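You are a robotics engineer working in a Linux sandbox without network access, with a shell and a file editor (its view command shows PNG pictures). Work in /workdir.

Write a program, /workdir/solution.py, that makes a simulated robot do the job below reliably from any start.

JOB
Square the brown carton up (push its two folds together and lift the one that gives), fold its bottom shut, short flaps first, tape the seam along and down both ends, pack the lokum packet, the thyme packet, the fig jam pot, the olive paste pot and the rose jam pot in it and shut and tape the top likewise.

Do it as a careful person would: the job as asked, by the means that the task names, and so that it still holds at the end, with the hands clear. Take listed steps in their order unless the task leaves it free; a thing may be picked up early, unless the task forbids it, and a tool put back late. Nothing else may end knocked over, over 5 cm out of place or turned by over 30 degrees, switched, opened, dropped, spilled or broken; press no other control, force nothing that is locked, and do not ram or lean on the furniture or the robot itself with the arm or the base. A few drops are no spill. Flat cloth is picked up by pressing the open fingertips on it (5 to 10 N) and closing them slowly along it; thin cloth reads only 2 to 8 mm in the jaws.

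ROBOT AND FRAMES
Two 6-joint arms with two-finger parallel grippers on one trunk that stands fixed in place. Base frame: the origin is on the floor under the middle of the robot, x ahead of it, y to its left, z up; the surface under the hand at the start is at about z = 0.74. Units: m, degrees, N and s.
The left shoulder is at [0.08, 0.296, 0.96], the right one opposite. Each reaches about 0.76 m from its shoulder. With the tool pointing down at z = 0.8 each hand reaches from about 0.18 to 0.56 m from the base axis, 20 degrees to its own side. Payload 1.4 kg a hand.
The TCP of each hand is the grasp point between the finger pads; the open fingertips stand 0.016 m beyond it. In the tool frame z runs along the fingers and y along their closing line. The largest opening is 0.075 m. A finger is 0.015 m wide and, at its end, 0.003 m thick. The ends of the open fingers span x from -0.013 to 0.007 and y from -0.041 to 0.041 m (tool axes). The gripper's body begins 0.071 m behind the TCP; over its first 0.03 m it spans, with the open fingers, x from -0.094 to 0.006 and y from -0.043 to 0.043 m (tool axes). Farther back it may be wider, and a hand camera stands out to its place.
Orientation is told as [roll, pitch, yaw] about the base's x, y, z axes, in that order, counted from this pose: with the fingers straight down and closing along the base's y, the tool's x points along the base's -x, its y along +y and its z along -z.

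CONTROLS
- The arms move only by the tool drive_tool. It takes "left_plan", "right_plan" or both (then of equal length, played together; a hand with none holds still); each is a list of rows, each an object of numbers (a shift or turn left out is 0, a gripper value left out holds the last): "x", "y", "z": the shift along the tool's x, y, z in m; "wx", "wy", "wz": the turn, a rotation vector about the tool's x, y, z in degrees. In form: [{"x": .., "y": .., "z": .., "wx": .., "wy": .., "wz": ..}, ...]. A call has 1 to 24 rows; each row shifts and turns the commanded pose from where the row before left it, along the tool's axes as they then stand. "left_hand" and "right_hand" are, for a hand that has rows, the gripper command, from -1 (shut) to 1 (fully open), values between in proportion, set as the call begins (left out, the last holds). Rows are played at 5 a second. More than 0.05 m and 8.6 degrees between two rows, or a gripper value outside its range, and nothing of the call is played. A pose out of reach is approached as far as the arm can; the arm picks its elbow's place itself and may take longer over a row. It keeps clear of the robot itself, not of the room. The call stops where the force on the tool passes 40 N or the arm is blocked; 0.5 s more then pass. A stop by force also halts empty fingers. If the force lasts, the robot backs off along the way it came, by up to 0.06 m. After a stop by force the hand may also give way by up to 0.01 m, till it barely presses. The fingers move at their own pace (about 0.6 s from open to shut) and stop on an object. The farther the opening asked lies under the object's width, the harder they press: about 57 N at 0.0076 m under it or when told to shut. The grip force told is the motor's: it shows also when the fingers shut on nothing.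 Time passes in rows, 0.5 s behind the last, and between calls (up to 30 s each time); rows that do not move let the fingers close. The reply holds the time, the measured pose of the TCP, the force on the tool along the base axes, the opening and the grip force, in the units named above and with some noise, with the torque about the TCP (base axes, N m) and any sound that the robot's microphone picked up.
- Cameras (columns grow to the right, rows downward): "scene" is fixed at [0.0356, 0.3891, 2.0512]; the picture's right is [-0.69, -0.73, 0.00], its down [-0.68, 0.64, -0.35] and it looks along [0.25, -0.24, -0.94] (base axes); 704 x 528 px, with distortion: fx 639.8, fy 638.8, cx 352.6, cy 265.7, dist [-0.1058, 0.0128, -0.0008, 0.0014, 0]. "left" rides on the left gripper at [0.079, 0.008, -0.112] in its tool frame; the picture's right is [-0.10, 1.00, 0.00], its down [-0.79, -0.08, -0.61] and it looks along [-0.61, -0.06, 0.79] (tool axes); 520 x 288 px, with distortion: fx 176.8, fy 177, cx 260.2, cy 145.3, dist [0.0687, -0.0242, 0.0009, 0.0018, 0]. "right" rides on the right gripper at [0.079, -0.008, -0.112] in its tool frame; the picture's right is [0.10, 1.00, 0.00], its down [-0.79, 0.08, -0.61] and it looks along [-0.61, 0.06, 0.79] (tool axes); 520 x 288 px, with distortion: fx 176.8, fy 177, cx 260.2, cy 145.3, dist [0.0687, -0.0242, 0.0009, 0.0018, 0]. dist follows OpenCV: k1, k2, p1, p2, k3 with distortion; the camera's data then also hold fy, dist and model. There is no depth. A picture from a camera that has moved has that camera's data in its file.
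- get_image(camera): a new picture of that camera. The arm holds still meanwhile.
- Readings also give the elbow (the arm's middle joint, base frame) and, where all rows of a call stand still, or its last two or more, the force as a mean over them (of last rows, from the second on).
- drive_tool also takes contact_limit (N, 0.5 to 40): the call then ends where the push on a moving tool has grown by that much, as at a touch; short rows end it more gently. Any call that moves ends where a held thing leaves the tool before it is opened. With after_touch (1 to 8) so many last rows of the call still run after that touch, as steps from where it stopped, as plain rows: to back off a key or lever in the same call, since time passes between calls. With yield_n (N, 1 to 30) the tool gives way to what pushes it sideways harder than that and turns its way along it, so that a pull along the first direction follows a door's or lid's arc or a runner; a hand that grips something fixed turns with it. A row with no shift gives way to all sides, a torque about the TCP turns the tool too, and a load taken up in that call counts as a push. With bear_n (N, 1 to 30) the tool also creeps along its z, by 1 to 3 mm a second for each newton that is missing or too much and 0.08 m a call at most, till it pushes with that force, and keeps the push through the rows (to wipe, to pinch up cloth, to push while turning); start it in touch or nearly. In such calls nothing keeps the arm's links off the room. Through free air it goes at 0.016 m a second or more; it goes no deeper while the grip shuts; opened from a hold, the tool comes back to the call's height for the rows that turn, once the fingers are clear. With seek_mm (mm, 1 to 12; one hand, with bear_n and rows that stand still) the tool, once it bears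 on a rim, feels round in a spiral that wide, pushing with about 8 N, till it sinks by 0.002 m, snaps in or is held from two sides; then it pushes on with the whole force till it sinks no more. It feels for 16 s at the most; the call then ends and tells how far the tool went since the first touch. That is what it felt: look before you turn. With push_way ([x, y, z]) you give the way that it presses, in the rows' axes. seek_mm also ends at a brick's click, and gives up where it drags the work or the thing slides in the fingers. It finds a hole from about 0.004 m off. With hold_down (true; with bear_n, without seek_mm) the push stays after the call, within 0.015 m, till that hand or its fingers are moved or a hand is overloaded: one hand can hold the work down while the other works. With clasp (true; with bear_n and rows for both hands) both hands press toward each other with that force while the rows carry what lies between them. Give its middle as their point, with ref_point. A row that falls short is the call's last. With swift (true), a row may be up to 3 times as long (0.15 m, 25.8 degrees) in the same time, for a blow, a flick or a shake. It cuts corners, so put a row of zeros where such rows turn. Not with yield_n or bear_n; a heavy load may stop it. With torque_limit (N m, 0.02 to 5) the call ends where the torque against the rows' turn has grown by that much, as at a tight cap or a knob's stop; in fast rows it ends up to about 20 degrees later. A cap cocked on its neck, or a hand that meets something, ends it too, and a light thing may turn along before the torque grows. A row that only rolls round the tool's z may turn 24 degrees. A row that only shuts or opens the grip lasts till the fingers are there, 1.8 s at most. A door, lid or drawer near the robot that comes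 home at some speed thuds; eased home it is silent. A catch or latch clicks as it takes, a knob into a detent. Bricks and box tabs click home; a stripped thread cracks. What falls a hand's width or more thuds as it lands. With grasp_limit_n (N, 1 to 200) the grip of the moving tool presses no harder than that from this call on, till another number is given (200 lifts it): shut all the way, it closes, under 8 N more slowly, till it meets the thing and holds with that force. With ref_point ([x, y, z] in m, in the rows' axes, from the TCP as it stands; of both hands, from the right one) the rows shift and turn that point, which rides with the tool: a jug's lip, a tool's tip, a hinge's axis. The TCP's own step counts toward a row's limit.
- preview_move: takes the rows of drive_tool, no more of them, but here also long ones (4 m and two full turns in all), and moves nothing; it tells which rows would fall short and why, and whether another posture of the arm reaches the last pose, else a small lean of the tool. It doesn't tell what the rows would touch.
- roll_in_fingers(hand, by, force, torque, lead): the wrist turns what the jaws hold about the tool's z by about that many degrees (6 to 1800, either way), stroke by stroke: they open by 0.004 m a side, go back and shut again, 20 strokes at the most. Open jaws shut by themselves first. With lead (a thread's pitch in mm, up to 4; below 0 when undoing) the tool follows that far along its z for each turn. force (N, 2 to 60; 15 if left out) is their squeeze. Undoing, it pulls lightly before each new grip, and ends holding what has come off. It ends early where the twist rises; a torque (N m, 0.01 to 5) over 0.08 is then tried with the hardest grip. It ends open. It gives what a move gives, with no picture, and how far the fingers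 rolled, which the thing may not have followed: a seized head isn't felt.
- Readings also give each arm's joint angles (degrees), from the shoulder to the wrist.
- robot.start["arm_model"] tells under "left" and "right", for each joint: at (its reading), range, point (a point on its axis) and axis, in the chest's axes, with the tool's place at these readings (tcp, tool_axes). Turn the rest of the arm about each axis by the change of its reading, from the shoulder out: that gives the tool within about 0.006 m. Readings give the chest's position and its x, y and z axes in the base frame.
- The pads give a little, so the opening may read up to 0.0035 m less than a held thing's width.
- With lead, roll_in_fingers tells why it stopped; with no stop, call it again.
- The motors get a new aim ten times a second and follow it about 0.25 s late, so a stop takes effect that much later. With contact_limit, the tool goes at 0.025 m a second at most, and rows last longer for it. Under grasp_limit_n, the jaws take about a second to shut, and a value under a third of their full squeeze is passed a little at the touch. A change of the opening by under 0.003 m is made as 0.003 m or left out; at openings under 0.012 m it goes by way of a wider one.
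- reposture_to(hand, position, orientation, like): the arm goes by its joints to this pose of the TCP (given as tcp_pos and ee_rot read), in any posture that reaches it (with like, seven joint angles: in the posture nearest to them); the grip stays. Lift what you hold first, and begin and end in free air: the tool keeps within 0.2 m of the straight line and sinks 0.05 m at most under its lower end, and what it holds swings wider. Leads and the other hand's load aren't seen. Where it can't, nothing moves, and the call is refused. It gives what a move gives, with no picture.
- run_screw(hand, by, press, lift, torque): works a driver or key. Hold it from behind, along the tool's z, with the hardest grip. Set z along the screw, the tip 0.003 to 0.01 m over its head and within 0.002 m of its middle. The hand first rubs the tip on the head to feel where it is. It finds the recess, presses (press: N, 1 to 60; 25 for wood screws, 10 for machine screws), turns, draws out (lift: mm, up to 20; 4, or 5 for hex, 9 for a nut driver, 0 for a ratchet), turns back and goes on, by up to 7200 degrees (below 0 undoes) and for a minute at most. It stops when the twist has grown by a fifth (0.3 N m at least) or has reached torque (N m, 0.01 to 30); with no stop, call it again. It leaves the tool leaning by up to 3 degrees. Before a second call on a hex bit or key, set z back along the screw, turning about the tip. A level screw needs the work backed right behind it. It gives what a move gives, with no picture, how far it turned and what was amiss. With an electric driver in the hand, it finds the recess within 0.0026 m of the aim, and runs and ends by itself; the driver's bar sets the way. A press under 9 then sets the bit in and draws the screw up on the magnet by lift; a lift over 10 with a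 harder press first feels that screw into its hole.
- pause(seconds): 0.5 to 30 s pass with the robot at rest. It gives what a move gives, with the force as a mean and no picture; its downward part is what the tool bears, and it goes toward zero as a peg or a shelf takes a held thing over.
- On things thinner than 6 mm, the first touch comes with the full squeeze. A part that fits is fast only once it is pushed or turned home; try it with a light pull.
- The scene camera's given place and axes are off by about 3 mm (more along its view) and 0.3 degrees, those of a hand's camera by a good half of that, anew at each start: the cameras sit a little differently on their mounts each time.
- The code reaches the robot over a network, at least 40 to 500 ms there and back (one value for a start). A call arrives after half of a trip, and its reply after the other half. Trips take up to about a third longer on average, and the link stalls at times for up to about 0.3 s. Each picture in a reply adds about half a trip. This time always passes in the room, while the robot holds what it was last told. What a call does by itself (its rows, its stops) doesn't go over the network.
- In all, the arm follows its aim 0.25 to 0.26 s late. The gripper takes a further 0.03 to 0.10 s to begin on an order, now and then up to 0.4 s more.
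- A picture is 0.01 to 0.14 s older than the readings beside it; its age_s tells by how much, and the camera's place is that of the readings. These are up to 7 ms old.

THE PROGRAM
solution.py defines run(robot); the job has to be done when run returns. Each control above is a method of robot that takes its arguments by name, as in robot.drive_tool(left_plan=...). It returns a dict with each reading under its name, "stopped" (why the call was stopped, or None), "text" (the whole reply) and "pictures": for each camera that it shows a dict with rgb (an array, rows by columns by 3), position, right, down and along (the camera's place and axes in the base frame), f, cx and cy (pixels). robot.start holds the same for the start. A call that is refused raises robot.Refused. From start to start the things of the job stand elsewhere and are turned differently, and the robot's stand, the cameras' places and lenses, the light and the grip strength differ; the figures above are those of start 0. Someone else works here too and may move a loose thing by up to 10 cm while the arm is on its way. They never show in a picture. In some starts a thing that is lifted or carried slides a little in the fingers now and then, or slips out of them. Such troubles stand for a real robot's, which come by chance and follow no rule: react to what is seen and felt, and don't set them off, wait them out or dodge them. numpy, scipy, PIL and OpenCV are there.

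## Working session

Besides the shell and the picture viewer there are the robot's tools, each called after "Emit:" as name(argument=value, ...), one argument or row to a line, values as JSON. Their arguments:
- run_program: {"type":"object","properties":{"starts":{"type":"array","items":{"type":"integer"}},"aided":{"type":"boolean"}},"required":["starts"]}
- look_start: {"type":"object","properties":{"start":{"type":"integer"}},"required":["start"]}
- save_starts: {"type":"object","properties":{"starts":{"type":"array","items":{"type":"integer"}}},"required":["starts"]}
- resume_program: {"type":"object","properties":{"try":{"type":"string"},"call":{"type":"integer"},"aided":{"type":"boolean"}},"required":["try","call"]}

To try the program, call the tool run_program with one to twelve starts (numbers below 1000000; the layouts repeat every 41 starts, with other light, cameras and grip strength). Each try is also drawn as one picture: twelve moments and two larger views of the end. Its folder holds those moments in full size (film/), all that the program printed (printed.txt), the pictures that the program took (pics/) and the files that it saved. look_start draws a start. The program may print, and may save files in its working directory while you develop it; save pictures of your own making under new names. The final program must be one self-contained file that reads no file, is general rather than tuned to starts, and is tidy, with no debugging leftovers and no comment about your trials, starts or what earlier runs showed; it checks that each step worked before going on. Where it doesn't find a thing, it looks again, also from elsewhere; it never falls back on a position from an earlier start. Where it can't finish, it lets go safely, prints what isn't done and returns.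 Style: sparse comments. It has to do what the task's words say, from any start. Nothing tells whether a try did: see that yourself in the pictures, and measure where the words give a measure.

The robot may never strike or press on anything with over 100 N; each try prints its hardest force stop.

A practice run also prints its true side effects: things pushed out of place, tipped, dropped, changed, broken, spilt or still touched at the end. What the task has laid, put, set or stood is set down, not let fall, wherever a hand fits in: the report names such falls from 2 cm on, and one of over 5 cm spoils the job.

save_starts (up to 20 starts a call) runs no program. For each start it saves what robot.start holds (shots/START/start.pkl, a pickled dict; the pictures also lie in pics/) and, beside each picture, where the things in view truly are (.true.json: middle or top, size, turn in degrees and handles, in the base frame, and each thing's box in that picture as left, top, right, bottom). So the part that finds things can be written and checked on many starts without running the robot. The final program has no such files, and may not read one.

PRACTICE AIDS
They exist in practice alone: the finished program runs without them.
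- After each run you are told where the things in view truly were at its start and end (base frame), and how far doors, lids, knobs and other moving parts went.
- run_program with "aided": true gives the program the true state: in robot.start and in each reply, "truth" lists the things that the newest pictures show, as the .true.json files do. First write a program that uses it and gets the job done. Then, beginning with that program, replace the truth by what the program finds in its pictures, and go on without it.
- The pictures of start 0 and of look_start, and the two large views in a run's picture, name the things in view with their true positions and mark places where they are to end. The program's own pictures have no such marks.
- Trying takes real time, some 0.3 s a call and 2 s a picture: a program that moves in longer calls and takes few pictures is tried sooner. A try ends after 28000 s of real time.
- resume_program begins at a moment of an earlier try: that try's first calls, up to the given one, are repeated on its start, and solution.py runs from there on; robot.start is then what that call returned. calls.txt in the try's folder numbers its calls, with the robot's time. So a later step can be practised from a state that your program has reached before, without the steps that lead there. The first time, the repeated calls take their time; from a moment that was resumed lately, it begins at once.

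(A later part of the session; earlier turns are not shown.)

```bash
cd /workdir; sed -n 270,520p steps.py; cat devjob.py harness.py
```

```text
        self.fold_longs()

    def take_gun(self):
        """Turns the lying gun so that the hand can take it the way that it tapes, and lifts it."""
        def aims(_):
            pose = lying_gun(self.places['tape gun']) @ TAPING_GRIP
            return [pose + 0.07 * Z, pose]

        def handy(place):
            poses = [lying_gun(place) @ grip + z * Z for grip in (TAPING_GRIP, gun_grip(-0.08, 25, -1)) for z in (0, 0.07)]
            return min(map(self.right.room, poses)) > 12

        for _ in range(3):
            if min(map(self.right.room, aims(0))) < 5:
                goal = next(filter(handy, self.spots('tape gun', range(-30, 91, 10), ())), None)
                if goal is None:
                    raise Trouble('there is no room to turn the tape gun')
                self.slide_gun(goal)
            self.travel('right', aims(0)[0], 0.06)
            self.locate('tape gun', 'right')
            if min(map(self.right.room, aims(0))) < 5 or aims(0)[0].gap(self.right.aim.pose)[0] > 0.02:
                continue
            self.reach('right', aims(0)[0])
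            self.reach('right', aims(0)[1], speed=0.08)
            if 0.018 < self.rig.jaws('right', 0, 200) < 0.027:
                self.right.load, self.held['right'] = (4.5, TAPING_GRIP.inv() @ V(0.02, -0.005, 0)), placed(TAPING_GRIP.inv(), GUN_BALLS)
                self.move('right', aims(0)[1] + 0.1 * Z, speed=0.08)
                self.gun_rest = self.places.pop('tape gun')
                return
            self.rig.jaws('right', 0.06)
            self.move('right', aims(0)[0])
        raise Trouble('the tape gun is not to be taken')

    def lay_gun(self):
        pose = lying_gun(self.gun_rest) @ TAPING_GRIP
        self.travel('right', pose + 0.08 * Z)
        self.move('right', pose + 0.012 * Z, speed=0.1)
        self.move('right', pose, speed=0.03)
        self.right.load, self.held['right'], self.places['tape gun'] = None, NOTHING, self.gun_rest
        self.move('right', pose - 0.002 * Z, speed=0.03)
        self.rig.jaws('right', 0.06)
        self.move('right', pose + 0.07 * Z)

    def hold_flaps(self):
        """Presses both long flaps down with the open left hand."""
        def press(angle, force):
            point = V(0, 0.05, self.carton.rim + CARD + 0.031 * cosd(angle) / sind(angle))
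            return Aim(self.carton.frame @ tip_at(point, leaning(-90, 35)), -force * Z)

        self.approach('left', [0], lambda _: [press(45, 0).pose + 0.03 * Z], 0.075, lambda: self.see('scene', 'left'))
        self.move('left', press(45, 0), press(55, 2), press(70, 8), press(88, 14), speed=0.06, wait=1)
        self.carton = self.carton.but(front=89, back=89, near=90, far=90)
        self.see('scene', 'left')

    def run_tape(self):
        """Up the far wall, along the seam and down the near wall, where the blade cuts."""
        def roll(y, z, lean, ahead=0, down=0, tilt=0):
            return Aim(gun_at(frame, y, z, lean, tilt) @ TAPING_GRIP, frame.R @ V(0, ahead, -down), TAPING_GRIP.inv() @ ROLLER)

        def roller():
            return frame.inv() @ self.right.pose @ TAPING_GRIP.inv() @ ROLLER

        def hold(force, up=0, out=0):
            return Aim(frame @ tip_at(V(out, -0.025, top + up), leaning(-150, 52)), force * frame.R @ V(0, 0.2, -1))

        frame, top = self.carton.frame, self.carton.rim + CARD
        z = top + 0.038
        self.travel('right', roll(-0.085, z + 0.01, -5))
        self.move('right', roll(-0.085, z, -5), speed=0.05)
        self.note('gun over')
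        lag = roller()[2] - z
        while z > top - 0.02 and roller()[2] - z < lag + 0.0045:
            z -= 0.006
            self.move('right', roll(-0.085, z, -5), speed=0.05)
            lag = min(lag, roller()[2] - z)
        level = roller()[2]
        self.move('right', roll(-0.085, level + 0.012, -5), roll(-0.14, level + 0.012, -5), roll(-0.14, level - 0.07, -8), speed=0.08)
        self.move('right', roll(-0.118, level - 0.07, -8), roll(-0.118, level - 0.07, -8, 5), speed=0.04, wait=1)
        wall = roller()[1]
        self.note('gun wall', level - top, wall)
        self.follow(right=[roll(wall, level - depth, -6, 5) for depth in (0.06, 0.042, 0.03, 0.025)])
        wall = roller()[1]
        self.move('right', roll(wall, level - 0.025, -6), roll(wall - 0.004, level - 0.02, -5), roll(wall - 0.002, level + 0.004, -5),
                  roll(wall + 0.021, level + 0.004, -5), speed=0.04)
        self.follow(right=[roll(wall + 0.021, level, -5, 0, 0.01), roll(wall + 0.021, level, -5, 0, 5.5),
                           roll(wall + 0.04, level, 5, 0, 6), roll(wall + 0.06, level + 0.002, 15, 0, 6)])
        self.note('gun top')
        pose = self.left.aim.pose
        self.move('left', pose, pose + frame.R @ V(0, 0.01, 0.03))
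        self.move('left', frame @ tip_at(V(0.12, 0.07, top + 0.06), leaning(-120, 55)), grip={'left': 0})
        for y, lean in ((-0.02, 28), (0.02, 42), (0.055, 55), (0.08, 62)):
            self.follow(0.05, 1.5, right=[roll(y, roller()[2], lean, 0, 6)])
        self.move('left', hold(0, 0.04, 0.06), hold(0, 0.025, 0.015), hold(0, 0.008))
        self.move('left', hold(0), hold(14), speed=0.05)
        self.note('gun end')
        level = roller()[2]
        for y in np.arange(0.086, 0.14, 0.008):
            self.follow(drag=1.5, right=[roll(y, level, 65, 0, 4.8)])
            if roller()[2] < level - 0.012:
                break
        y = wall + 0.232
        for depth in np.arange(0.024, 0.06, 0.006):
            self.follow(drag=2.5, right=[roll(y + 0.005, level - depth, 66, tilt=3)])
            if roller()[2] < level - 0.025:
                break
        self.follow(drag=1.5, right=[roll(y, level - 0.03, 66, -2.5, tilt=3), roll(y, level - 0.032, 66, -5.5, tilt=3)])
        y = roller()[1]
        self.follow(drag=2.5, right=[roll(y, level - depth, 71 - 180 * depth, -6, tilt=depth * 120) for depth in (0.042, 0.054, 0.066)])
        self.note('gun down')
        self.follow(right=[roll(roller()[1], level - 0.066, lean, -4, tilt=8) for lean in (48, 33)])
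        y = roller()[1]
        self.move('right', roll(y, level - 0.066, 33, tilt=8), roll(y + 0.025, level - 0.055, 40, tilt=8), roll(y + 0.03, level + 0.02, 45), speed=0.08)
        self.move('left', hold(0), hold(0, 0.05, 0.03))

    def tape(self):
        self.take_gun()
        self.hold_flaps()
        self.run_tape()
        self.park('left')
        self.lay_gun()
        self.see(loose=['front', 'back'])
        if min(self.carton.flaps.values()) < 75:
            raise Trouble('the tape does not hold')

    def turn_over(self):
        """Lifts the carton between two fingertips under its centre of weight, so that it swings over."""
        def pivot(hand, option, y, z, gap=0, force=0):
            side, point = SIDE[hand], V(0.004, 0, 0.016)
            pose = tip_at(V(side * (WIDE / 2 + CARD + gap), y, z), leaning(90 + 90 * side + option[0], option[1]), point)
            return Aim(self.carton.frame @ pose, -side * force * self.carton.frame.R[:, 0], point)

        def both(*way, **options):
            self.rig.move(**{hand: [pivot(hand, chosen[hand], *at) for at in way] for hand in SIDE}, **options)

        chosen, options = {}, list(product(range(-50, 51, 10), range(50, 80, 5)))
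        for hand in SIDE:
            inside = (self.carton.frame @ Pose((0, 0, 0.13)), V(WIDE / 2 - 0.002, LONG / 2 + 0.04, 0.14))
            space = self.space(skip=['carton'], more=[inside])
            chosen[hand] = self.approach(hand, options, lambda option: [pivot(hand, option, 0.012, *at) for at in ((0.082, 0.025), (0.082,), (0.16,))],
                                         0, lambda: self.see('scene', hand), space=space, cost=lambda option: 0.1 * abs(option[0]), ample=10)
        both((0.012, 0.082, 0.025), (0.012, 0.082, 0.002), (0.012, 0.082, 0, 5), speed=0.05, wait=1)
        both((-0.008, 0.112, 0, 5), (-0.018, 0.16, 0, 5), speed=0.06, wait=10)
        self.note('hanging')
        both((-0.018, 0.125, 0, 5), (-0.012, 0.088, 0, 5), speed=0.05)
        both((-0.012, 0.088), (-0.012, 0.094, 0.025), speed=0.05)
        self.carton = Carton('sealed', [*self.carton.place, 90, 0, 0, 0, 0])
        self.see()

    def splay(self):
        """Bends the short flaps outward, to make room for the hand."""
        def push(hand, angle, force=0, gap=0):
            azimuth, leans = ((-90, (8, 0)), (-30, (12, 25)))[hand == 'right']
            tool = self.carton.frame.R @ leaning(azimuth, np.interp(-angle, (0, 70), leans))
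            return flap_push(self.carton.hinge(SHORT[hand]), tool, angle, force, gap, 0.056, way=-1)

        for hand in SIDE:
            self.approach(hand, [0], lambda _: [push(hand, 0, 0, 0.012).pose + 0.04 * Z], 0, lambda: self.see('scene', hand))
        self.rig.move(**{hand: [push(hand, 0, 0, 0.012).pose + 0.04 * Z, push(hand, 0, 0, 0.012), push(hand, 0)] for hand in SIDE}, speed=0.07)
        self.sweep({hand: partial(push, hand) for hand in SIDE}, range(-10, -71, -15), lambda angle: np.interp(-angle, (0, 20, 70), (0, 3, 4)), 7)
        self.robot.pause(seconds=6)
        self.rig.move(**{hand: [push(hand, -55), push(hand, -25), push(hand, -25).pose + 0.04 * Z] for hand in SIDE}, speed=0.1)
        self.carton = self.carton.but(near=-39, far=-39)
        self.see(loose=['near', 'far'])

    def pack_good(self, name):
        _, half, is_round = GOODS[name]
        across, along, lean = SLOTS[name]
        along -= 0.018 * (not is_round)

        def pick(option):
            pose = good_grip(name, self.places[name], *option)
            return [back(pose, 0.06), pose, pose + 0.06 * Z]

        def put(x, y, z, lean):
            return self.carton.frame @ tip_at(V(x, y, z + 2 * half[2] - 0.011), ry(-400 * x) @ leaning(-90, lean), HOLD)

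        width = 2 * half[1] + 0.024
        option = self.approach('left', good_grips(name, self.places[name]), pick, width, lambda: self.locate(name, 'left'),
                               space=self.space('left', (name, 'tray')), cost=lambda option: 0.3 * abs(option[1] - lean))
        self.reach('left', pick(option)[0])
        self.move('left', pick(option)[1], speed=0.07, wait=1)
        self.rig.jaws('left', 0, 12)
        self.move('left', pick(option)[2])
        if self.left.width < 2 * half[1] - 0.008:
            return False
        del self.places[name]
        self.held['left'] = np.array([[*HOLD + 0.012 * Z, 0.035]])
        self.travel('left', put(0, -0.03, 0.195, 25))
        self.see('scene', 'left')
        way = [put(0, -0.03, 0.195, 25), put(0, np.clip(along, -0.04, 0), 0.12, max(lean, 15)), put(0.8 * across, along, 0.062, lean)]
        self.move('left', *way, speed=0.08)
        self.reach('left', way[-1], 0.003)
        self.move('left', put(across, along, 0.02, lean), Aim(put(across, along, 0.013, lean), -Z), speed=0.05, wait=1)
        self.note('put', name)
        self.rig.jaws('left', self.left.width + 0.012)
        self.held['left'] = NOTHING
        self.move('left', *way[::-1], speed=0.12)
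        self.note('left', name)
        return True

    def pack(self):
        self.park('left')
        self.shift(self.pack_spot)
        self.splay()
        self.park('right')
        for name in SLOTS:
            if not any(self.pack_good(name) for _ in range(3)):
                raise Trouble(f'the {name} is not to be taken')

    def fold_top_shorts(self):
        def push(hand, angle, force=0, gap=0):
            lean = np.interp(angle, (-20, 40, 100, 145), (0, 38, 38, 30))
            tool = leaning(-90, lean) if hand == 'left' else ry(-12) @ rx(lean) @ leaning(55, 0)
            return flap_push(self.carton.hinge(SHORT[hand]), self.carton.frame.R @ tool, angle if hand == 'left' else min(angle, 122), force, gap, 0.053)

        start = min(self.carton.flaps['near'], self.carton.flaps['far'])
        for hand in SIDE:
            self.approach(hand, [0], lambda _: [push(hand, start, 0, 0.018)], 0, lambda: self.see('scene', hand))
        self.rig.move(**{hand: [push(hand, start, 0, 0.018), push(hand, start)] for hand in SIDE}, speed=0.06)
        self.sweep({hand: partial(push, hand) for hand in SIDE}, [*np.arange(start + 12, 135, 18), 142, 150],
                   lambda angle: np.interp(angle - start, (0, 20, 130), (0, 3, 4.5)), 7)
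        self.robot.pause(seconds=12)
        self.rig.move(**{hand: [*(push(hand, angle) for angle in (130, 110, 90)), push(hand, 60, 0, 0.01),
                                push(hand, 60, 0, 0.01).pose + 0.04 * Z + 0.02 * SIDE[hand] * self.carton.frame.R[:, 1]] for hand in SIDE}, speed=0.1)
        self.carton = self.carton.but(near=90, far=72)
        self.see(loose=['near', 'far'])

    def put_back(self):
        self.slide_gun(self.homes['tape gun'])
        home = Space([(on_table(*self.homes['tray']), BULK['tray'])])
        for shift in np.arange(0, 0.3, 0.02):
            goal = self.carton.place - shift * Y
            if home.clearance(box_balls(on_table(*goal), V(WIDE / 2, LONG / 2, 0.001), 0.012)).min() > 0.015:
                break
        self.drag(goal, self.carton.rim + CARD, [(0, 0)], (WIDE / 2, LONG / 2))
        self.park('right')
        self.slide_tray(self.homes['tray'])
        self.park('left')

    def note(self, *words):
        pass
from harness import *
import carton_old as O, inspect
def who(): return '/'.join(f.function for f in inspect.stack(0)[::-1] if f.filename.endswith(('steps.py','table.py')) and f.function[0]!='<')
def true_carton(job,pred,fresh=None):
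    T={k[13:]:t for k,t in job.robot.truth.items() if k.startswith('brown carton') and (fresh is None or t['n']>=fresh)}
    c=job.old; pts={}
    for k,t in T.items():
        w=k.split()
        if not w: pts['front']=t['centre']
        elif w[-1]=='wall': pts[w[0]]=t['centre']; c.angle=180-t['now'] if w[0]=='back' else t['now']
        elif w[-1]=='flap': pts[w[0],w[1]]=t['centre']; c.flaps[w[0],w[1]]=t['now']
    if len(pts)<3: return None
    P=O.Carton(Pose(),c.angle,c.flaps).plates(); A=np.array([P[k][0].p for k in pts]); B=np.array(list(pts.values()))
    R=Rotation.align_vectors(B-B.mean(0),A-A.mean(0))[0].as_matrix(); c.pose=Pose(B.mean(0)-R@A.mean(0),R); s=R[2,1]
    job.tilt=np.degrees(np.arccos(abs(s if abs(s)>.7 else R[2,2]))); job.lift=c.pose.p[2]
    if abs(s)<.7: return Carton('lying',[*c.pose.p[:2],pred.place[2]+wrap(heading(R[:,1])-pred.place[2]),c.angle,0,0,0,0])
    end='top' if s>0 else 'bottom'
    new=Carton('sealed' if s>0 else 'open',[*c.pose.p[:2],pred.place[2]+wrap(heading(R[:,0])+90-pred.place[2],180),180-c.angle if s>0 else c.angle,0,0,0,0])
    P=c.plates(); return new.but(**{w:c.flaps[min(O.WALLS,key=lambda o:np.linalg.norm((P[o][0].p-new.hinge(w).p)[:2])),end] for w in WALLS})
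def cs(c): return '-' if c is None else f"{c.stance[0]}{xyw(c.place)} {c.angle:.0f}"+('' if c.stance=='lying' else ' '+','.join(f'{a:.0f}' for a in c.flaps.values()))
def true_place(job,name):
    t=job.robot.truth.get({'tray':'cream gift tray','tape gun':'red tape gun'}.get(name,name))
    return t and 'centre' in t and (V(*t['centre'][:2],t['yaw']),t['n'])
_choose=Worker.choose
def choose(s,hand,options,aims,width=0,space=None,**k):
    r=_choose(s,hand,options,aims,width,space,**k)
    if r is None and inspect.stack(0)[1].function=='approach':
        space=space or s.space(skip=['carton']); o=max(options,key=lambda o:s.margin(hand,aims(o),width,space)); out=[]
        for a in aims(o):
            c=space.clearance(s.balls(hand,pose_of(a),width)); c[FINGERTIPS]=9; out.append((round(s.arms[hand].room(pose_of(a))),mm(c.min()),int(c.argmin())))
        w=min(aims(o),key=lambda a:s.arms[hand].room(pose_of(a))); msg=f'choose {o} {out} {s.arms[hand].solve(pose_of(w)).round()}'; log(msg)
        if isinstance(s,Dry): print('  ',msg)
    return r
def cmd_gap(s):
    B={h:arm_balls(Arm(h),solve(h,a.sent)[0],hand_balls(a.width)) for h,a in s.arms.items()}
    return mm(Space([(Pose((9,9,9)),V(0,0,0))],B['left']).clearance(B['right']).min())
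Worker.choose=choose
class Dev(Job):
    crutch=True
    def __init__(s,robot):
        super().__init__(robot); s.old=O.Carton(Pose())
    def see(s,*cameras,loose=()):
        pred=s.carton; n0=s.robot.n+1; views=s.views(*cameras); true=true_carton(s,pred,n0)
        s.carton=fit_carton(views,pred,loose); SEES.append(dict(ns=[v.n for v in views],pred=(pred.stance,pred.state),true=true and (true.stance,true.state),loose=loose,who=who()))
        if true is None: return log('see',who().split('/')[-1],cs(s.carton),'no truth')
        d=s.carton.state-true.state; bad=np.hypot(*d[:2])>.012 or (abs(d[2:])>V(4,7,10,14,10,14)).any() or true.stance!=pred.stance
        log('see',who().split('/')[-1],cs(true),'err',mm(d[:2]),d[2:4].round(),'BAD '+cs(s.carton) if bad else '',f'tilt {s.tilt:.0f}' if s.tilt>3 else '')
        if bad and s.crutch:
            s.carton=true
    def locate(s,name,hand,*a):
        super().locate(name,hand,*a); t=true_place(s,name)
        if t:
            d=s.places[name]-t[0]; d[2]=0 if 'pot' in name else wrap(d[2],360 if 'gun' in name else 180); bad=np.hypot(*d[:2])>.015 or abs(d[2])>8
            log('loc',name[:5],xyw(t[0]),'err',xyw(d),'BAD' if bad else '','' if t[1]>=s.robot.n-1 else 'old')
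            if bad and s.crutch and t[1]>=s.robot.n-1: s.places[name]=t[0]
        else: log('loc',name[:5],xyw(s.places[name]))
    def follow(s,speed=.04,drag=0,**ways):
        if not (len(s.held['right']) and 'right' in ways): return super().follow(speed,drag,**ways)
        for a in ways['right']:
            super().follow(speed,drag,right=[a]); F=s.carton.frame.inv()
            log('roll',mm(F@a.pose@a.at)[1:],mm(F@s.right.pose@a.at),mm(F.R@s.bias['right'])[1:],(F.R@s.right.aim.force).round(1)[1:],s.rig.reply['text'].count('rip')-s.rig.reply['text'].count('grip'))
    def note(s,*w):
        if w[0]=='sweep':
            F=s.carton.frame.inv()
            return log('swp',w[1],*[f"{h[0]}{mm(F.R@(s.arms[h].tip-a.pose@TIP))}{(F.R@s.arms[h].aim.force).round().astype(int).tolist()}".replace(' ','') for h,a in w[2].items()],'gap',cmd_gap(s))
        w=[round(1000*float(x),1) if isinstance(x,float) else x for x in w]
        if w[0] in('put','left'):
            s.views('left'); t=s.robot.truth.get(w[1]); w+=[mm(s.carton.frame.inv()@t['centre']),t.get('tilt'),'tip',mm(s.carton.frame.inv()@s.left.pose@HOLD)] if t and 'centre' in t else []
        elif w[0].startswith('gun'):
            s.views('scene','right'); t=s.robot.truth.get('red tape gun'); F=s.carton.frame.inv(); G=s.right.pose@TAPING_GRIP.inv()
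            w+=['roller',mm(F@G@ROLLER),'off',t and mm(F.R@(t['centre']-G.p)),cs(true_carton(s,s.carton,s.robot.n-1))]
        elif w[0] in('crease','hanging'):
            s.views('scene'); w+=[cs(true_carton(s,s.carton,s.robot.n)),round(s.tilt)]
        log('note',*w)
class Dry(Job):
    def __init__(s,robot):
        super().__init__(robot)
        for a in s.arms.values(): a.calibrate(np.r_[0,.5,0,3,0,-1,np.zeros(2),.008,np.zeros(8)]); a.restart()
    def see(s,*a,**k): pass
    def locate(s,*a,**k): pass
    def pin(s): super().pin(); return True
STEPS=['look_round','clear_tray','square_up','fold_bottom_shorts','shut','tape','turn_over','pack','fold_top_shorts','shut','tape','put_back']
def play(robot,last=11,cls=Dev):
    resume,first=None,0
    if robot.start['time']>1:
        def gap(f):
            j=pickle.load(open(f,'rb'))[0]
            return max(abs(j.arms[h].q-np.delete(robot.start[h+'_joint angles'],2)).max() for h in SIDE)
        f=min(sorted(glob.glob('/workdir/runs/0[5-9]*/state_[0-9]*.pkl')+glob.glob('/workdir/runs/[1-9]*/state_[0-9]*.pkl'))[::-1][:150],key=gap); assert gap(f)<.3,(f,gap(f))
        k=f.split('state_')[1][:-4]; resume,first=(f.split('/')[-2],k),int(k)+1
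    job=begin(robot,cls,resume)
    def go():
        for k in range(first,last+1):
            getattr(job,STEPS[k])()
            if k==0:
                for sh,v in zip(SHOTS,VIEWS): sh['pose']=v.pose
                log('front',mm(job.front),'rear',mm(job.rear),'flat',xyw(job.carton.place),cs(true_carton(job,job.carton)))
            checkpoint(job,k); finish()
    guarded(go)
import pickle, glob, time, traceback, re, os
from steps import *
np.set_printoptions(precision=3,suppress=True,linewidth=200)
class Tap:
    """counts calls, logs stops and sounds, keeps the truth"""
    def __init__(s,r): s.r=r; s.n=0; s.start=r.start; s.Refused=r.Refused; s.truth={}; s.t=0; s.note(r.start)
    def note(s,out):
        s.t=out.get('time',s.t)
        for t in out.get('truth',[]): s.truth[t['name']]=dict(t,n=s.n)
    def __getattr__(s,k):
        if k.startswith('__'): raise AttributeError(k)
        f=getattr(s.r,k)
        def g(**a):
            try: out=f(**a)
            except s.Refused as e: log('REFUSED',k,str(e)[:200]); raise
            s.n+=1; s.note(out)
            if out.get('stopped'): log('  STOP',out['stopped'][:130])
            ex=[l for l in out.get('text','').split('\n') if l and not l.startswith(('time','left_','right_','chest','left joints','right joints','truth','stopped','stops so','picture','scene','left:','right:'))]
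            if ex and k!='get_image': log('  TXT',' | '.join(ex)[:200])
            return out
        return g
TAP=[None]
def log(*a):
    with open('log.txt','a') as f: print(f'#{TAP[0].n}',*a,file=f)
def mm(v): return np.round(np.asarray(v)*1000).astype(int).tolist()
def xyw(x): return None if x is None else '(%.0f %.0f %.1f)'%tuple(np.asarray(x)*V(1000,1000,1))
SHOTS=[]; SEES=[]; VIEWS=[]
_view=Eyes.view
def view(self,camera,picture=None):
    v=_view(self,camera,picture); tap=TAP[0]
    if tap:
        if len(VIEWS)<40: VIEWS.append(v)
        v.n=tap.n; SHOTS.append(dict(n=tap.n,camera=camera,pose=v.pose,joints=v.joints,wood=dict(self.wood),f=v.f,centre=v.centre,lens=v.lens,
            balls=np.vstack([arm_balls(a,a.joints,hand_balls(a.width)) for a in self.rig.arms.values()]),truth={k:t for k,t in tap.truth.items() if t['n']==tap.n}))
    return v
Eyes.view=view
def load_views(run,ns=None):
    d=sorted(glob.glob(f'/workdir/runs/{run}*'))[-1]; out=[]
    S=pickle.load(open(d+'/shots.pkl','rb')); F=sorted(glob.glob(d+'/pics/*.png'),key=lambda f:int(os.path.basename(f).split('_')[0]))[-len(S):]
    for s,f in zip(S,F):
        assert s['camera'] in f,(s['n'],f)
        if ns is not None and s['n'] not in ns: continue
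        rgb=cv2.imread(f)[...,::-1].copy()
        v=View(s['camera'],dict(rgb=rgb,f=s['f'][0],fy=s['f'][1],cx=s['centre'][0],cy=s['centre'][1],dist=s['lens']),s['pose'],s['balls'],s['wood']); v.joints,v.n,v.truth=s['joints'],s['n'],s['truth']; out.append(v)
    return out
def checkpoint(job,name):
    tap=job.robot; job.robot=job.rig.robot=None; reply,job.rig.reply=job.rig.reply,None; lk,job.lookouts=job.lookouts,None
    pickle.dump((job,tap.n,tap.truth),open(f'state_{name}.pkl','wb')); job.robot=job.rig.robot=tap; job.rig.reply=reply; job.lookouts=lk
    log(f'== {name} t={tap.t:.0f} cpu={time.process_time():.0f} real={time.time()-T0:.0f}')
def restore(run,name):
    return pickle.load(open(sorted(glob.glob(f'/workdir/runs/{run}*'))[-1]+f'/state_{name}.pkl','rb'))
T0=time.time()
def begin(robot,cls,resume=None):
    tap=TAP[0]=Tap(robot)
    if not resume: return cls(tap)
    job,tap.n,tap.truth=restore(*resume); job.__class__=cls; job.robot=job.rig.robot=tap; job.rig.reply=robot.start
    job.lookouts={hand:lookouts(hand,job.eyes.mounts[hand]) for hand in SIDE}
    return job
def finish(): pickle.dump(SHOTS,open('shots.pkl','wb')); pickle.dump(SEES,open('sees.pkl','wb'))
def guarded(f):
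    try: f()
    except Exception as e: log('EXC',traceback.format_exc()[-900:]); print('EXC',repr(e)[:100])
    finish()
```

```bash
cd /workdir; cat sight.py eyes.py room.py
```

```text
from plan import *

# ---------------------------------------------------------------- pictures

CORNERS = np.array([[a, b, c] for a in (-1, 1) for b in (-1, 1) for c in (-1, 1)], float)


def tones(rgb):
    """Brightness, redness and yellowness."""
    r, g, b = np.moveaxis(np.log(rgb + np.float32(3)), -1, 0)
    return np.stack([(r + g + b) / 3, r - b, g - (r + b) / 2], -1)


def over(x, level, soft):
    return np.clip(0.5 + (x - level) / (2 * soft), 0, 1)


def under(x, level, soft):
    return 1 - over(x, level, soft)


def card_colour(light, red, yellow):
    doubt = np.maximum(over(red, 0.4, 0.1), under(light, -1.1, 0.2))
    return 0.5 * doubt + (1 - doubt) * over(red, -0.2, 0.06) * over(yellow, 0.035, 0.025) * under(yellow, 0.22, 0.04)


# Each takes brightness, redness and yellowness, counted from those of the table.
COLOURS = {
    'card': card_colour,
    'wood': lambda light, red, yellow: over(red, -0.3, 0.06) * under(red, 0.22, 0.06) * under(abs(yellow), 0.04, 0.02),
    'pale': lambda light, red, yellow: over(light, 0.3, 0.15) * under(red, -0.2, 0.06) * under(abs(yellow - 0.04), 0.08, 0.03),
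    'white': lambda light, red, yellow: over(light, 0.66, 0.12) * under(red, -0.35, 0.05) * under(abs(yellow - 0.015), 0.04, 0.02),
    'purple': lambda light, red, yellow: under(yellow, -0.22, 0.12) * under(red, -0.25, 0.15),
    'yellow': lambda light, red, yellow: over(yellow - 0.3 * red, 0.15, 0.04) * over(red, 0.1, 0.2),
    'green': lambda light, red, yellow: over(yellow, 0.17, 0.08) * under(red - yellow, -0.5, 0.1),
    'amber': lambda light, red, yellow: over(yellow, 0.11, 0.04) * under(yellow - 0.3 * red, 0.15, 0.03) * over(red, 0.02, 0.1),
    'pink': lambda light, red, yellow: under(yellow, -0.12, 0.06) * over(red, -0.2, 0.1),
    'red': lambda light, red, yellow: under(yellow, -0.18, 0.1) * over(red, 0.1, 0.15),
    'orange': lambda light, red, yellow: over(red, 0.25, 0.1) * over(yellow, -0.12, 0.1),
}


def lookup(image, uv, outside=0):
    flat = np.float32(uv).reshape(-1, uv.shape[-2], 2)
    out = cv2.remap(image, flat, None, cv2.INTER_LINEAR, borderValue=[outside] * 4)
    return out.reshape(uv.shape[:-1] + image.shape[2:])


class View:
    """A picture with its camera's true pose; `free` is 0 where the robot hides the room."""

    def __init__(self, camera, picture, pose, balls, wood):
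        self.camera, self.pose, self.rgb, self.wood = camera, pose, picture['rgb'], wood
        self.f = V(picture['f'], picture.get('fy', picture['f']))
        self.centre = V(picture['cx'], picture['cy'])
        self.lens = np.array(picture.get('dist', np.zeros(5)), float)
        self.matrix = np.array([[self.f[0], 0, self.centre[0]], [0, self.f[1], self.centre[1]], [0, 0, 1]])
        self.tone = tones(cv2.GaussianBlur(self.rgb.astype(np.float32), (0, 0), 0.7))
        robot = np.zeros(self.rgb.shape[:2], np.uint8)
        for ball in balls:
            ray = ball[:3] - pose.p
            if np.linalg.norm(ray) > 1.5 * ball[3] + 0.012 and ray @ pose.R[:, 2] > 0.02:
                across = axes(ray, x=V(0.36, 0.48, 0.8))[:, :2] * (1.15 * ball[3] + 0.006 + 0.012 * np.linalg.norm(ray))
                rim = self.project(ball[:3] + np.array([across @ V(cosd(a), sind(a)) for a in range(0, 360, 30)]), True)
                cv2.fillConvexPoly(robot, np.int32(rim), 1)
        grey = ndi.binary_opening(cv2.GaussianBlur(self.tone[..., 1], (0, 0), 1) < 0.3) | (self.tone[..., 0] < 2.6)
        self.free = np.float32(~ndi.binary_dilation((robot > 0) & grey, iterations=3))
        self.free[[0, 1, -2, -1]] = self.free[:, [0, 1, -2, -1]] = 0
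        self.kept = {}

    def project(self, points, clamp=False):
        local = (points - self.pose.p) @ self.pose.R
        xy = local[..., :2] / np.maximum(local[..., 2:], 1e-3)
        r2 = (xy ** 2).sum(-1, keepdims=True)
        k1, k2, p1, p2, k3 = self.lens
        near = np.minimum(r2, 3.0)
        bent = xy * (1 + near * (k1 + near * (k2 + near * k3)))
        bent = bent + (r2 < 3) * (2 * xy * (xy @ V(p2, p1))[..., None] + near * V(p2, p1))
        uv = np.clip(bent * self.f + self.centre, -4000, 4000)
        return uv if clamp else np.where(local[..., 2:] > 0.02, uv, -99)

    def rays(self, uv):
        flat = cv2.undistortPointsIter(np.float64(uv).reshape(-1, 1, 2), self.matrix, self.lens, None, None, (3, 30, 1e-9))
        local = np.column_stack([flat.reshape(-1, 2), np.ones(len(flat))])
        return local / np.linalg.norm(local, axis=1, keepdims=True)

    def vote(self, kind):
        """From -1 to 1: whether each pixel has the colour of that kind of thing."""
        if kind not in self.kept:
            tone = self.tone - self.wood[self.camera]
            if kind in ('card', 'wood'):
                tone[..., 2] = cv2.GaussianBlur(tone[..., 2], (0, 0), 1.2)
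            self.kept[kind] = np.float32(COLOURS[kind](*np.moveaxis(tone, -1, 0)) * 2 - 1) * self.free
        return self.kept[kind]

    def slopes(self):
        if 'slopes' not in self.kept:
            grain = V(0.02, 0.025, 0.02) + V(0.3, 0.6, 0.6) * np.exp(-self.tone[..., :1])
            self.kept['slopes'] = [np.float32(cv2.Sobel(self.tone, -1, *d, scale=1 / 8) / grain) for d in ((1, 0), (0, 1))]
        return self.kept['slopes']

    def contrast(self, uv, normal, offsets):
        """How strong an edge of that normal is, at each offset from each place: 0 to 1."""
        along = normal[:, ::-1] * V(-1, 1)
        grid = (uv[:, None, None] + offsets[:, None, None] * normal[:, None, None]
                + np.linspace(-3.5, 3.5, 5)[:, None] * along[:, None, None]).reshape(len(uv), -1, 2)
        across, down = (lookup(s, grid).reshape(len(uv), -1, 5, 3).mean(2) for s in self.slopes())
        power = ((across * normal[:, :1, None] + down * normal[:, 1:, None]) ** 2).sum(-1)
        aside = ((across * along[:, :1, None] + down * along[:, 1:, None]) ** 2).sum(-1)
        free = lookup(self.free, uv[:, None] + offsets[:, None] * normal[:, None])
        return np.sqrt(power) * free * power / (power + 3 * aside + 1e-6)


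# ---------------------------------------------------------------- fitting models of boxes to edges

class Boxes:
    def __init__(self, boxes):
        boxes = list(boxes)
        self.p = np.array([pose.p for pose, _ in boxes])
        self.R = np.array([pose.R for pose, _ in boxes])
        self.half = np.array([half for _, half in boxes])

    def place(self, index, local):
        return self.p[index] + np.einsum('nij,nj->ni', self.R[index], local * self.half[index])

    def corners(self):
        return self.p[:, None] + np.einsum('bij,bcj->bci', self.R, CORNERS * self.half[:, None])

    def hide(self, eye, points):
        start = np.einsum('bi,bij->bj', eye - self.p, self.R)
        way = np.einsum('ni,bij->nbj', points - eye, self.R) + 1e-12
        reach = np.abs((self.half - 0.0003) / way)
        enter, leave = (-start / way - reach).max(2), (-start / way + reach).min(2)
        return ((enter < leave) & (enter < 0.998) & (leave > 0)).any(1)

    def outline(self, view, step=0.009):
        """Points on the boxes' contours that the view shows: box, place in it, and the edge's axis."""
        facing = np.einsum('bi,bij->bj', view.pose.p - self.p, self.R) / self.half
        found = []
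        for b, half in enumerate(self.half):
            for axis in np.flatnonzero(half > step / 2):
                i, j = (axis + 1) % 3, (axis + 2) % 3
                count = int(2 * half[axis] / step)
                for s, t in ((-1, -1), (-1, 1), (1, -1), (1, 1)):
                    if (s * facing[b, i] > 1) != (t * facing[b, j] > 1):
                        part = np.empty((count, 5))
                        part[:, [i, j, 3, 4]] = s, t, b, axis
                        part[:, axis] = (2 * np.arange(count) + 1) / count - 1
                        found.append(part)
        found = np.vstack(found)
        index, local, axis = found[:, 3].astype(int), found[:, :3], found[:, 4].astype(int)
        points = self.place(index, local)
        uv = view.project(points)
        along = view.project(points + 0.002 * self.R[index, :, axis]) - uv
        size = np.linalg.norm(along, axis=1)
        keep = (lookup(view.free, uv[None])[0] > 0.99) & (size > 0.2) & (size < 20)
        keep[keep] = ~self.hide(view.pose.p, points[keep])
        return index[keep], local[keep], uv[keep], along[keep, ::-1] * V(-1, 1) / size[keep, None]


def edge_terms(view, model, blur):
    """Contour points, how each one's shift shows in the picture, how far off an edge is seen, and the trust in that."""
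    index, local, uv, normal = model.outline(view)
    if len(uv) < 5:
        return None
    pixels = max(0.8, blur * view.f[0] / np.linalg.norm(model.p.mean(0) - view.pose.p))
    offsets = np.arange(-2.5 * pixels - 1.5, 2.5 * pixels + 1.6, 0.5)
    strength = view.contrast(uv, normal, offsets)
    before, here, after = strength[:, :-2], strength[:, 1:-1], strength[:, 2:]
    peak = (here > before) & (here >= after)
    place = offsets[1:-1] + 0.25 * (before - after) / np.minimum(before + after - 2 * here, -1e-6) * peak
    weight = peak * here ** 2.5 / (here ** 2 + 1) * np.exp(-0.5 * (place / pixels) ** 2)
    total = weight.sum(1)
    trust = total / (total + 0.3)
    scale = np.sqrt(trust) / (2 * pixels)
    points = model.place(index, local)
    slope = np.column_stack([((view.project(points + 1e-4 * e) - uv) * normal).sum(1) / 1e-4 for e in np.eye(3)])
    return index, local, slope * scale[:, None], (weight * place).sum(1) / (total + 1e-9) * scale, trust


def fit_edges(views, build, x, spread, blurs=(0.005, 0.004, 0.003, 0.002, 0.0015, 0.001, 0.001)):
    """Refines the parameters x of the boxes build(x). Also gives the share of their edges that was found."""
    prior, x = np.array(x, float), np.array(x, float)
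    for blur in blurs:
        model = Boxes(build(x))
        nudged = [Boxes(build(x + 0.01 * step)) for step in np.diag(spread)]
        H, pull, trusts = np.eye(len(x)), (prior - x) / spread, []
        for index, local, slope, offset, trust in filter(None, (edge_terms(view, model, blur) for view in views)):
            points = model.place(index, local)
            J = 100 * np.column_stack([((other.place(index, local) - points) * slope).sum(1) for other in nudged])
            H, pull, trusts = H + J.T @ J, pull + J.T @ offset, trusts + list(trust)
        x += spread * np.linalg.solve(H, pull) * (1.4 if blur > 0.001 else 1)
    return x, np.mean(trusts or [0])


# ---------------------------------------------------------------- fitting coloured shapes

def ring(centre, radius, *heights):
    a = np.arange(0, 360, 20)
    return np.vstack([np.column_stack([radius * cosd(a), radius * sind(a), 0 * a + z]) for z in heights]) + centre


def overlap(views, parts):
    """The votes inside the parts' outlines, and the pixels seen there. A part is a colour and its convex lumps."""
    votes = seen = 0
    for view in views:
        for kind, lumps in parts:
            hulls = [uv for uv in map(view.project, lumps) if (uv != -99).all()]
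            if not hulls:
                continue
            low = np.int32(np.maximum(np.vstack(hulls).min(0), 0))
            high = np.int32(np.minimum(np.vstack(hulls).max(0) + 2, view.free.shape[::-1]))
            if (high > low).all():
                mask = np.zeros((high - low)[::-1], np.uint8)
                for uv in hulls:
                    cv2.fillConvexPoly(mask, cv2.convexHull(np.int32(16 * (uv - low))), 1, shift=4)
                window = np.s_[low[1]:high[1], low[0]:high[0]]
                votes += cv2.sumElems(view.vote(kind)[window] * mask)[0]
                seen += cv2.sumElems(view.free[window] * mask)[0]
    return votes, seen


def climb(score, x, step, halvings=4):
    x, step = np.array(x, float), np.array(step, float)
    best = score(x)
    for _ in range(halvings + 1):
        for _ in range(15):
            before = best
            for move in np.vstack([np.diag(step), -np.diag(step)]):
                while (new := score(x + move)) > best:
                    x, best = x + move, new
            if best == before:
                break
        step = step / 2
    return x, best


CELL = 0.004
GRID = np.stack(np.meshgrid(np.arange(0.05, 1.05, CELL), np.arange(-0.95, 0.85, CELL), [0.0], indexing='ij'), -1)[:, :, 0]


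def chart(views, kind, height):
    """The votes for a colour over the table, as seen at that height."""
    points = GRID + (TABLE + height) * Z
    votes, weights = 0, 1e-4
    for view in views:
        uv, way = view.project(points), view.pose.p - points
        far = np.linalg.norm(way, axis=-1)
        weight = (np.maximum(way[..., 2], 0) / far) ** 2 * np.minimum(view.f[0] / far / 500, 1) ** 2
        votes, weights = votes + weight * lookup(view.vote(kind), uv), weights + weight * lookup(view.free, uv)
    return np.float32(votes / (weights + 0.01))


def search(layers, yaws, allowed=1):
    """Where flat patterns fit their charts best. A layer is a chart and a function from x, y to weights."""
    x, y = np.meshgrid(*[np.arange(-62, 63) * CELL] * 2, indexing='ij')
    best = (-np.inf,)
    for yaw in yaws:
        total = 0
        for votes, pattern in layers:
            kernel = np.float32(pattern(x * cosd(yaw) + y * sind(yaw), y * cosd(yaw) - x * sind(yaw)))
            total = total + cv2.filter2D(votes, -1, kernel / np.abs(kernel).sum(), borderType=cv2.BORDER_CONSTANT)
        total = np.where(allowed, total / len(layers), -2)
        cell = np.unravel_index(total.argmax(), total.shape)
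        best = max(best, (total[cell], *GRID[cell][:2], yaw))
    return V(*best[1:]), best[0]


def patch(x, y, half_x, half_y, rim=0.0):
    """1 inside a rectangle, and as much in all below 0 on a rim round it."""
    inside = (abs(x) < half_x) & (abs(y) < half_y)
    around = (abs(x) < half_x + rim) & (abs(y) < half_y + rim) & ~inside
    return inside / inside.sum() - around / max(around.sum(), 1)


def spot(x, y, radius, rim):
    inside, around = np.hypot(x, y) < radius, abs(np.hypot(x, y) - radius - rim / 2) < rim / 2
    return inside / inside.sum() - around / around.sum()
from sight import *

# ---------------------------------------------------------------- the cameras, and finding the arms' errors

SCENE_SPREAD = V(0.3, 0.3, 0.3, 0.003, 0.003, 0.004)


def given_pose(picture):
    R = np.column_stack([picture['right'], picture['down'], picture['along']])
    return Pose(picture['position'], Rotation.from_matrix(R).as_matrix())


class Eyes:
    def __init__(self, rig):
        self.rig = rig
        pictures = rig.robot.start['pictures']
        self.mounts = {hand: arm.said.inv() @ given_pose(pictures[hand]) for hand, arm in rig.arms.items()}
        self.scene, self.scene_errors = given_pose(pictures['scene']), np.zeros(6)
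        self.wood = {camera: V(4.1, 0.55, -0.02) for camera in pictures}

    def mount(self, hand):
        errors = self.rig.arms[hand].errors
        return self.mounts[hand] @ Pose(errors[14:], turn(errors[11:14]))

    def place(self, camera, joints):
        if camera == 'scene':
            return self.scene @ Pose(self.scene_errors[3:], turn(self.scene_errors[:3]))
        arm = self.rig.arms[camera]
        return arm.forward(joints + arm.errors[:6]) @ self.mount(camera)

    def view(self, camera, picture=None):
        picture = picture or self.rig.robot.get_image(camera=camera)['pictures'][camera]
        arms = self.rig.arms
        joints = None if camera == 'scene' else arms[camera].joints - arms[camera].errors[:6]
        balls = np.vstack([arm_balls(arm, arm.joints, hand_balls(arm.width)) for arm in arms.values()])
        view = View(camera, picture, self.place(camera, joints), balls, self.wood)
        view.joints = joints
        return view

    def learn_wood(self, views):
        points = GRID[70:150:2, 100:350:2] + TABLE * Z
        for camera in self.wood:
            tone = np.vstack([lookup(view.tone, view.project(points)).reshape(-1, 3) for view in views if view.camera == camera])
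            tone = tone[(abs(tone[:, 1] - 0.55) < 0.17) & (abs(tone[:, 2] + 0.02) < 0.06) & (tone[:, 0] > 3.3)]
            for width in (0.04, 0.03):
                if len(tone) > 50:
                    self.wood[camera] = np.median(tone[abs(tone[:, 2] - self.wood[camera][2]) < width], axis=0)
        for view in views:
            view.kept.clear()

    def set_errors(self, x, views):
        self.rig.left.calibrate(x[:17])
        self.rig.right.calibrate(x[17:34])
        self.scene_errors = x[34:40]
        for view in views:
            view.pose = self.place(view.camera, view.joints)

    def calibrate(self, views, matches, widths, flat=None):
        """Makes the views agree on the room's features and, if given, on the flat carton's edges."""
        spread = np.r_[ARM_SPREAD, ARM_SPREAD, SCENE_SPREAD, 0.02, 0.02, 5]
        x = np.r_[self.rig.left.errors, self.rig.right.errors, self.scene_errors, np.zeros(3)]
        first, second, rays_a, rays_b = matches
        for width in widths:
            poses, moves = [view.pose for view in views], np.zeros((len(views), 6, len(x)))
            for k, step in enumerate(np.diag(spread)[:40]):
                self.set_errors(x + 0.01 * step, views)
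                for n, (view, pose) in enumerate(zip(views, poses)):
                    spin = view.pose.R @ pose.R.T
                    moves[n, :, k] = 100 * np.r_[spin[2, 1], spin[0, 2], spin[1, 0], view.pose.p - pose.p]
            self.set_errors(x, views)
            R, p = np.array([pose.R for pose in poses]), np.array([pose.p for pose in poses])
            a, b = np.einsum('nij,nj->ni', R[first], rays_a), np.einsum('nij,nj->ni', R[second], rays_b)
            t = p[second] - p[first]
            ta, tb, ab = np.cross(t, a), np.cross(t, b), np.cross(a, b)
            size = np.sqrt((ta ** 2 + tb ** 2).sum(1, keepdims=True)) + 1e-9
            miss = (ab * t).sum(1, keepdims=True) / size
            shift = ab - miss / size * (np.cross(a, ta) + np.cross(b, tb))
            on_a = np.hstack([np.cross(a, -tb - miss / size * np.cross(ta, t)), -shift]) / size
            on_b = np.hstack([np.cross(b, ta - miss / size * np.cross(tb, t)), shift]) / size
            weight = (np.linalg.norm(t, axis=1, keepdims=True) > 0.03) / (1 + (miss / width) ** 2) / max(0.008, width)
            J = [weight * (np.einsum('ni,nik->nk', on_a, moves[first]) + np.einsum('ni,nik->nk', on_b, moves[second]))]
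            want = [-(weight * miss)[:, 0]]
            if flat is not None:
                model = Boxes(flat_carton(flat + x[40:]).plates())
                for n, view in enumerate(views):
                    if terms := edge_terms(view, model, width / 3):
                        points, slope = model.place(*terms[:2]), terms[2]
                        rows = -np.hstack([np.cross(points - view.pose.p, slope), slope]) @ moves[n]
                        spin = np.radians(np.cross(points - model.p.mean(0), slope)[:, 2])
                        rows[:, 40:] = np.column_stack([slope[:, :2], spin]) * spread[40:]
                        J, want = J + [rows], want + [terms[3]]
            J, want = np.vstack(J), np.concatenate(want)
            x = x + spread * np.linalg.solve(J.T @ J + np.eye(len(x)), J.T @ want - x / spread)
            self.set_errors(x, views)
        return np.mean(np.abs(miss) < 0.006)


def match_features(views):
    sift = cv2.SIFT_create(contrastThreshold=0.015, enable_precise_upscale=True)
    found, matches = [], []
    for view in views:
        keys, marks = sift.detectAndCompute(cv2.cvtColor(view.rgb, cv2.COLOR_RGB2GRAY), np.uint8(view.free))
        found.append((view.rays([key.pt for key in keys]), np.sqrt(marks / marks.sum(1, keepdims=True))) if len(keys) > 9 else None)
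    for i, j in zip(*np.triu_indices(len(views), 1)):
        if found[i] and found[j]:
            likeness = found[i][1] @ found[j][1].T
            best, top = likeness.argmax(1), np.partition(likeness, -2, axis=1)[:, -2:]
            sure = np.flatnonzero((likeness.argmax(0)[best] == np.arange(len(best))) & (1 - top[:, 1] < 0.55 * (1 - top[:, 0])))
            if len(sure) >= 6:
                matches += [(i, j, found[i][0][k], found[j][0][best[k]]) for k in sure]
    return [np.array(column) for column in zip(*matches)]


def flat_carton(x):
    return Carton('lying', [*x, 2, 0, 0, 0, 0])


def find_flat(views):
    """x, y and yaw of the flat carton, or None."""
    x, score = search([(chart(views, 'card', 0.008), lambda u, v: patch(u, v, 0.12, 0.17, 0.02))], range(0, 180, 5))
    if score < 0.3:
        return None
    x = climb(lambda x: overlap(views, [('card', [on_table(*x) @ (CORNERS * V(0.12, 0.17, 0.004) + 0.004 * Z)])])[0], x, (0.004, 0.004, 2), 2)[0]

    def slots(x):
        lines = on_table(*x) @ np.array([[[s * u, v + 0.03, 0.01] for s in (-1, 1) for u in np.linspace(0.06, 0.11, 8)]
                                        for v in np.linspace(-0.012, 0.012, 17)])
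        depth = [np.nanmean(np.where(lookup(view.free, uv) > 0.99, lookup(view.tone, uv)[..., 0], np.nan), axis=1)
                 for view in views for uv in [view.project(lines)] if (lookup(view.free, uv) > 0.99).mean(1).min() > 0.3]
        return sum(np.median(light) - light.min() for light in depth)

    x = max(x, x - V(0, 0, 180), key=slots)
    return fit_edges(views, lambda x: flat_carton(x).plates(), x, V(0.01, 0.01, 3))[0]
from eyes import *

# ---------------------------------------------------------------- the things on the table

TRAY = V(0.135, 0.075, 0.008)
# Colour, half sizes, and whether it is round.
GOODS = {
    'lokum packet': ('purple', V(0.04, 0.023, 0.015), False),
    'thyme packet': ('yellow', V(0.035, 0.022, 0.017), False),
    'fig jam pot': ('amber', V(0.023, 0.023, 0.0215), True),
    'olive paste pot': ('green', V(0.023, 0.023, 0.0215), True),
    'rose jam pot': ('white', V(0.023, 0.023, 0.0215), True),
}
# Half the length, half the width, and the height.
BULK = {'tray': V(0.135, 0.075, 0.012), 'tape gun': V(0.154, 0.065, 0.058),
        **{name: half * V(0.88, 0.88, 2) + 0.004 * Z if is_round else half * V(1, 1, 2) + 0.004 * Z for name, (_, half, is_round) in GOODS.items()}}


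def find_front(views):
    """The table's front edge."""
    votes = chart(views, 'wood', 0)[:, abs(GRID[0, :, 1] + 0.3) < 0.35]
    return GRID[np.cumsum(np.percentile(votes, 70, axis=1))[:80].argmin(), 0, 0]


def leaflet_face(x):
    return [(on_table(*x) @ Pose(R=ry(-61)) @ Pose((0.152, 0, 0)), V(0.152, 0.212, 0.001))]


def leaflet_boxes(x):
    return [(leaflet_face(x)[0][0], V(0.156, 0.216, 0.005)), (on_table(*x) @ Pose((0.13, 0, 0)), V(0.08, 0.216, 0.09))]


def find_leaflet(views, front):
    def foot(u, v):
        return patch(u - 0.012, v, 0.012, 0.21) - 0.5 * patch(u + 0.012, v, 0.012, 0.21) - 0.5 * patch(u - 0.004, abs(v) - 0.23, 0.008, 0.016)

    x, score = search([(chart(views, 'pale', 0), foot)], range(-36, 37, 4), abs(GRID[..., 0] - front - 0.42) < 0.2)
    x = climb(lambda x: overlap(views, [('pale', Boxes(leaflet_face(x)).corners())])[0], x, (0.004, 0.008, 2), 1)[0]
    return fit_edges(views, leaflet_face, x, V(0.01, 0.02, 3))[0] if score > 0.3 else None


def gun_parts(pose):
    return [('red', [pose @ (CORNERS * V(0.064, 0.011, 0.015) + V(-0.086, -0.023, 0))]),
            ('orange', [pose @ ring(V(0.037, 0.003, 0), 0.053, -0.024, 0.024)]),
            ('red', [pose @ ring(V(0.037, 0.003, 0), 0.036, 0.025)])]


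def lying_gun(x):
    return on_table(*x) + 0.029 * Z


def find_gun(views, allowed):
    red, orange = chart(views, 'red', 0.045), chart(views, 'orange', 0.045)
    x, score = search([(red, lambda u, v: patch(u + 0.086, v + 0.023, 0.06, 0.011, 0.012)),
                       (orange, lambda u, v: spot(u - 0.037, v - 0.003, 0.053, 0.016))], range(-180, 180, 6), allowed)
    if score < 0.25:
        return None
    return climb(lambda x: overlap(views, gun_parts(lying_gun(x)))[0], x, (0.004, 0.004, 2))[0]


def good_part(name, pose):
    colour, half, is_round = GOODS[name]
    return [(colour, [pose @ (ring(V(0, 0, 0), half[0], half[2] - 0.01, half[2]) if is_round else CORNERS * half)])]


def standing_good(name, x, foot=0.004):
    return on_table(*x) + (foot + GOODS[name][1][2]) * Z


def find_good(views, name, allowed):
    colour, half, is_round = GOODS[name]
    votes = chart(views, colour, 0.002 + 2 * half[2])
    if is_round:
        x, score = search([(votes, lambda u, v: spot(u, v, half[0], 0.012))], [0], allowed)
    else:
        x, score = search([(ndi.grey_closing(votes, 7), lambda u, v: patch(u, v, *half[:2], 0.016))], range(0, 180, 10), allowed)
    if score < 0.2:
        return None
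    return climb(lambda x: overlap(views, good_part(name, standing_good(name, x)))[0], x, (0.003, 0.003, 4 * (not is_round)), 3)[0]


def near(point, radius):
    return np.linalg.norm(GRID[..., :2] - point[:2], axis=-1) < radius


def find_tray(views, allowed):
    x, score = search([(-chart(views, 'wood', 0.01), lambda u, v: patch(u, v, *TRAY[:2], 0.02))], range(0, 180, 4), allowed)
    return x if score > 0.4 else None


def find_thing(views, name, allowed):
    return find_good(views, name, allowed) if name in GOODS else (find_tray if name == 'tray' else find_gun)(views, allowed)


def fit_carton(views, carton, loose=()):
    spread = V(0.008, 0.008, 4, 3, *[1e-3 if carton.stance == 'lying' else 6] * 4)
    return Carton(carton.stance, fit_edges(views, lambda x: Carton(carton.stance, x).plates(), carton.state, spread)[0])
```

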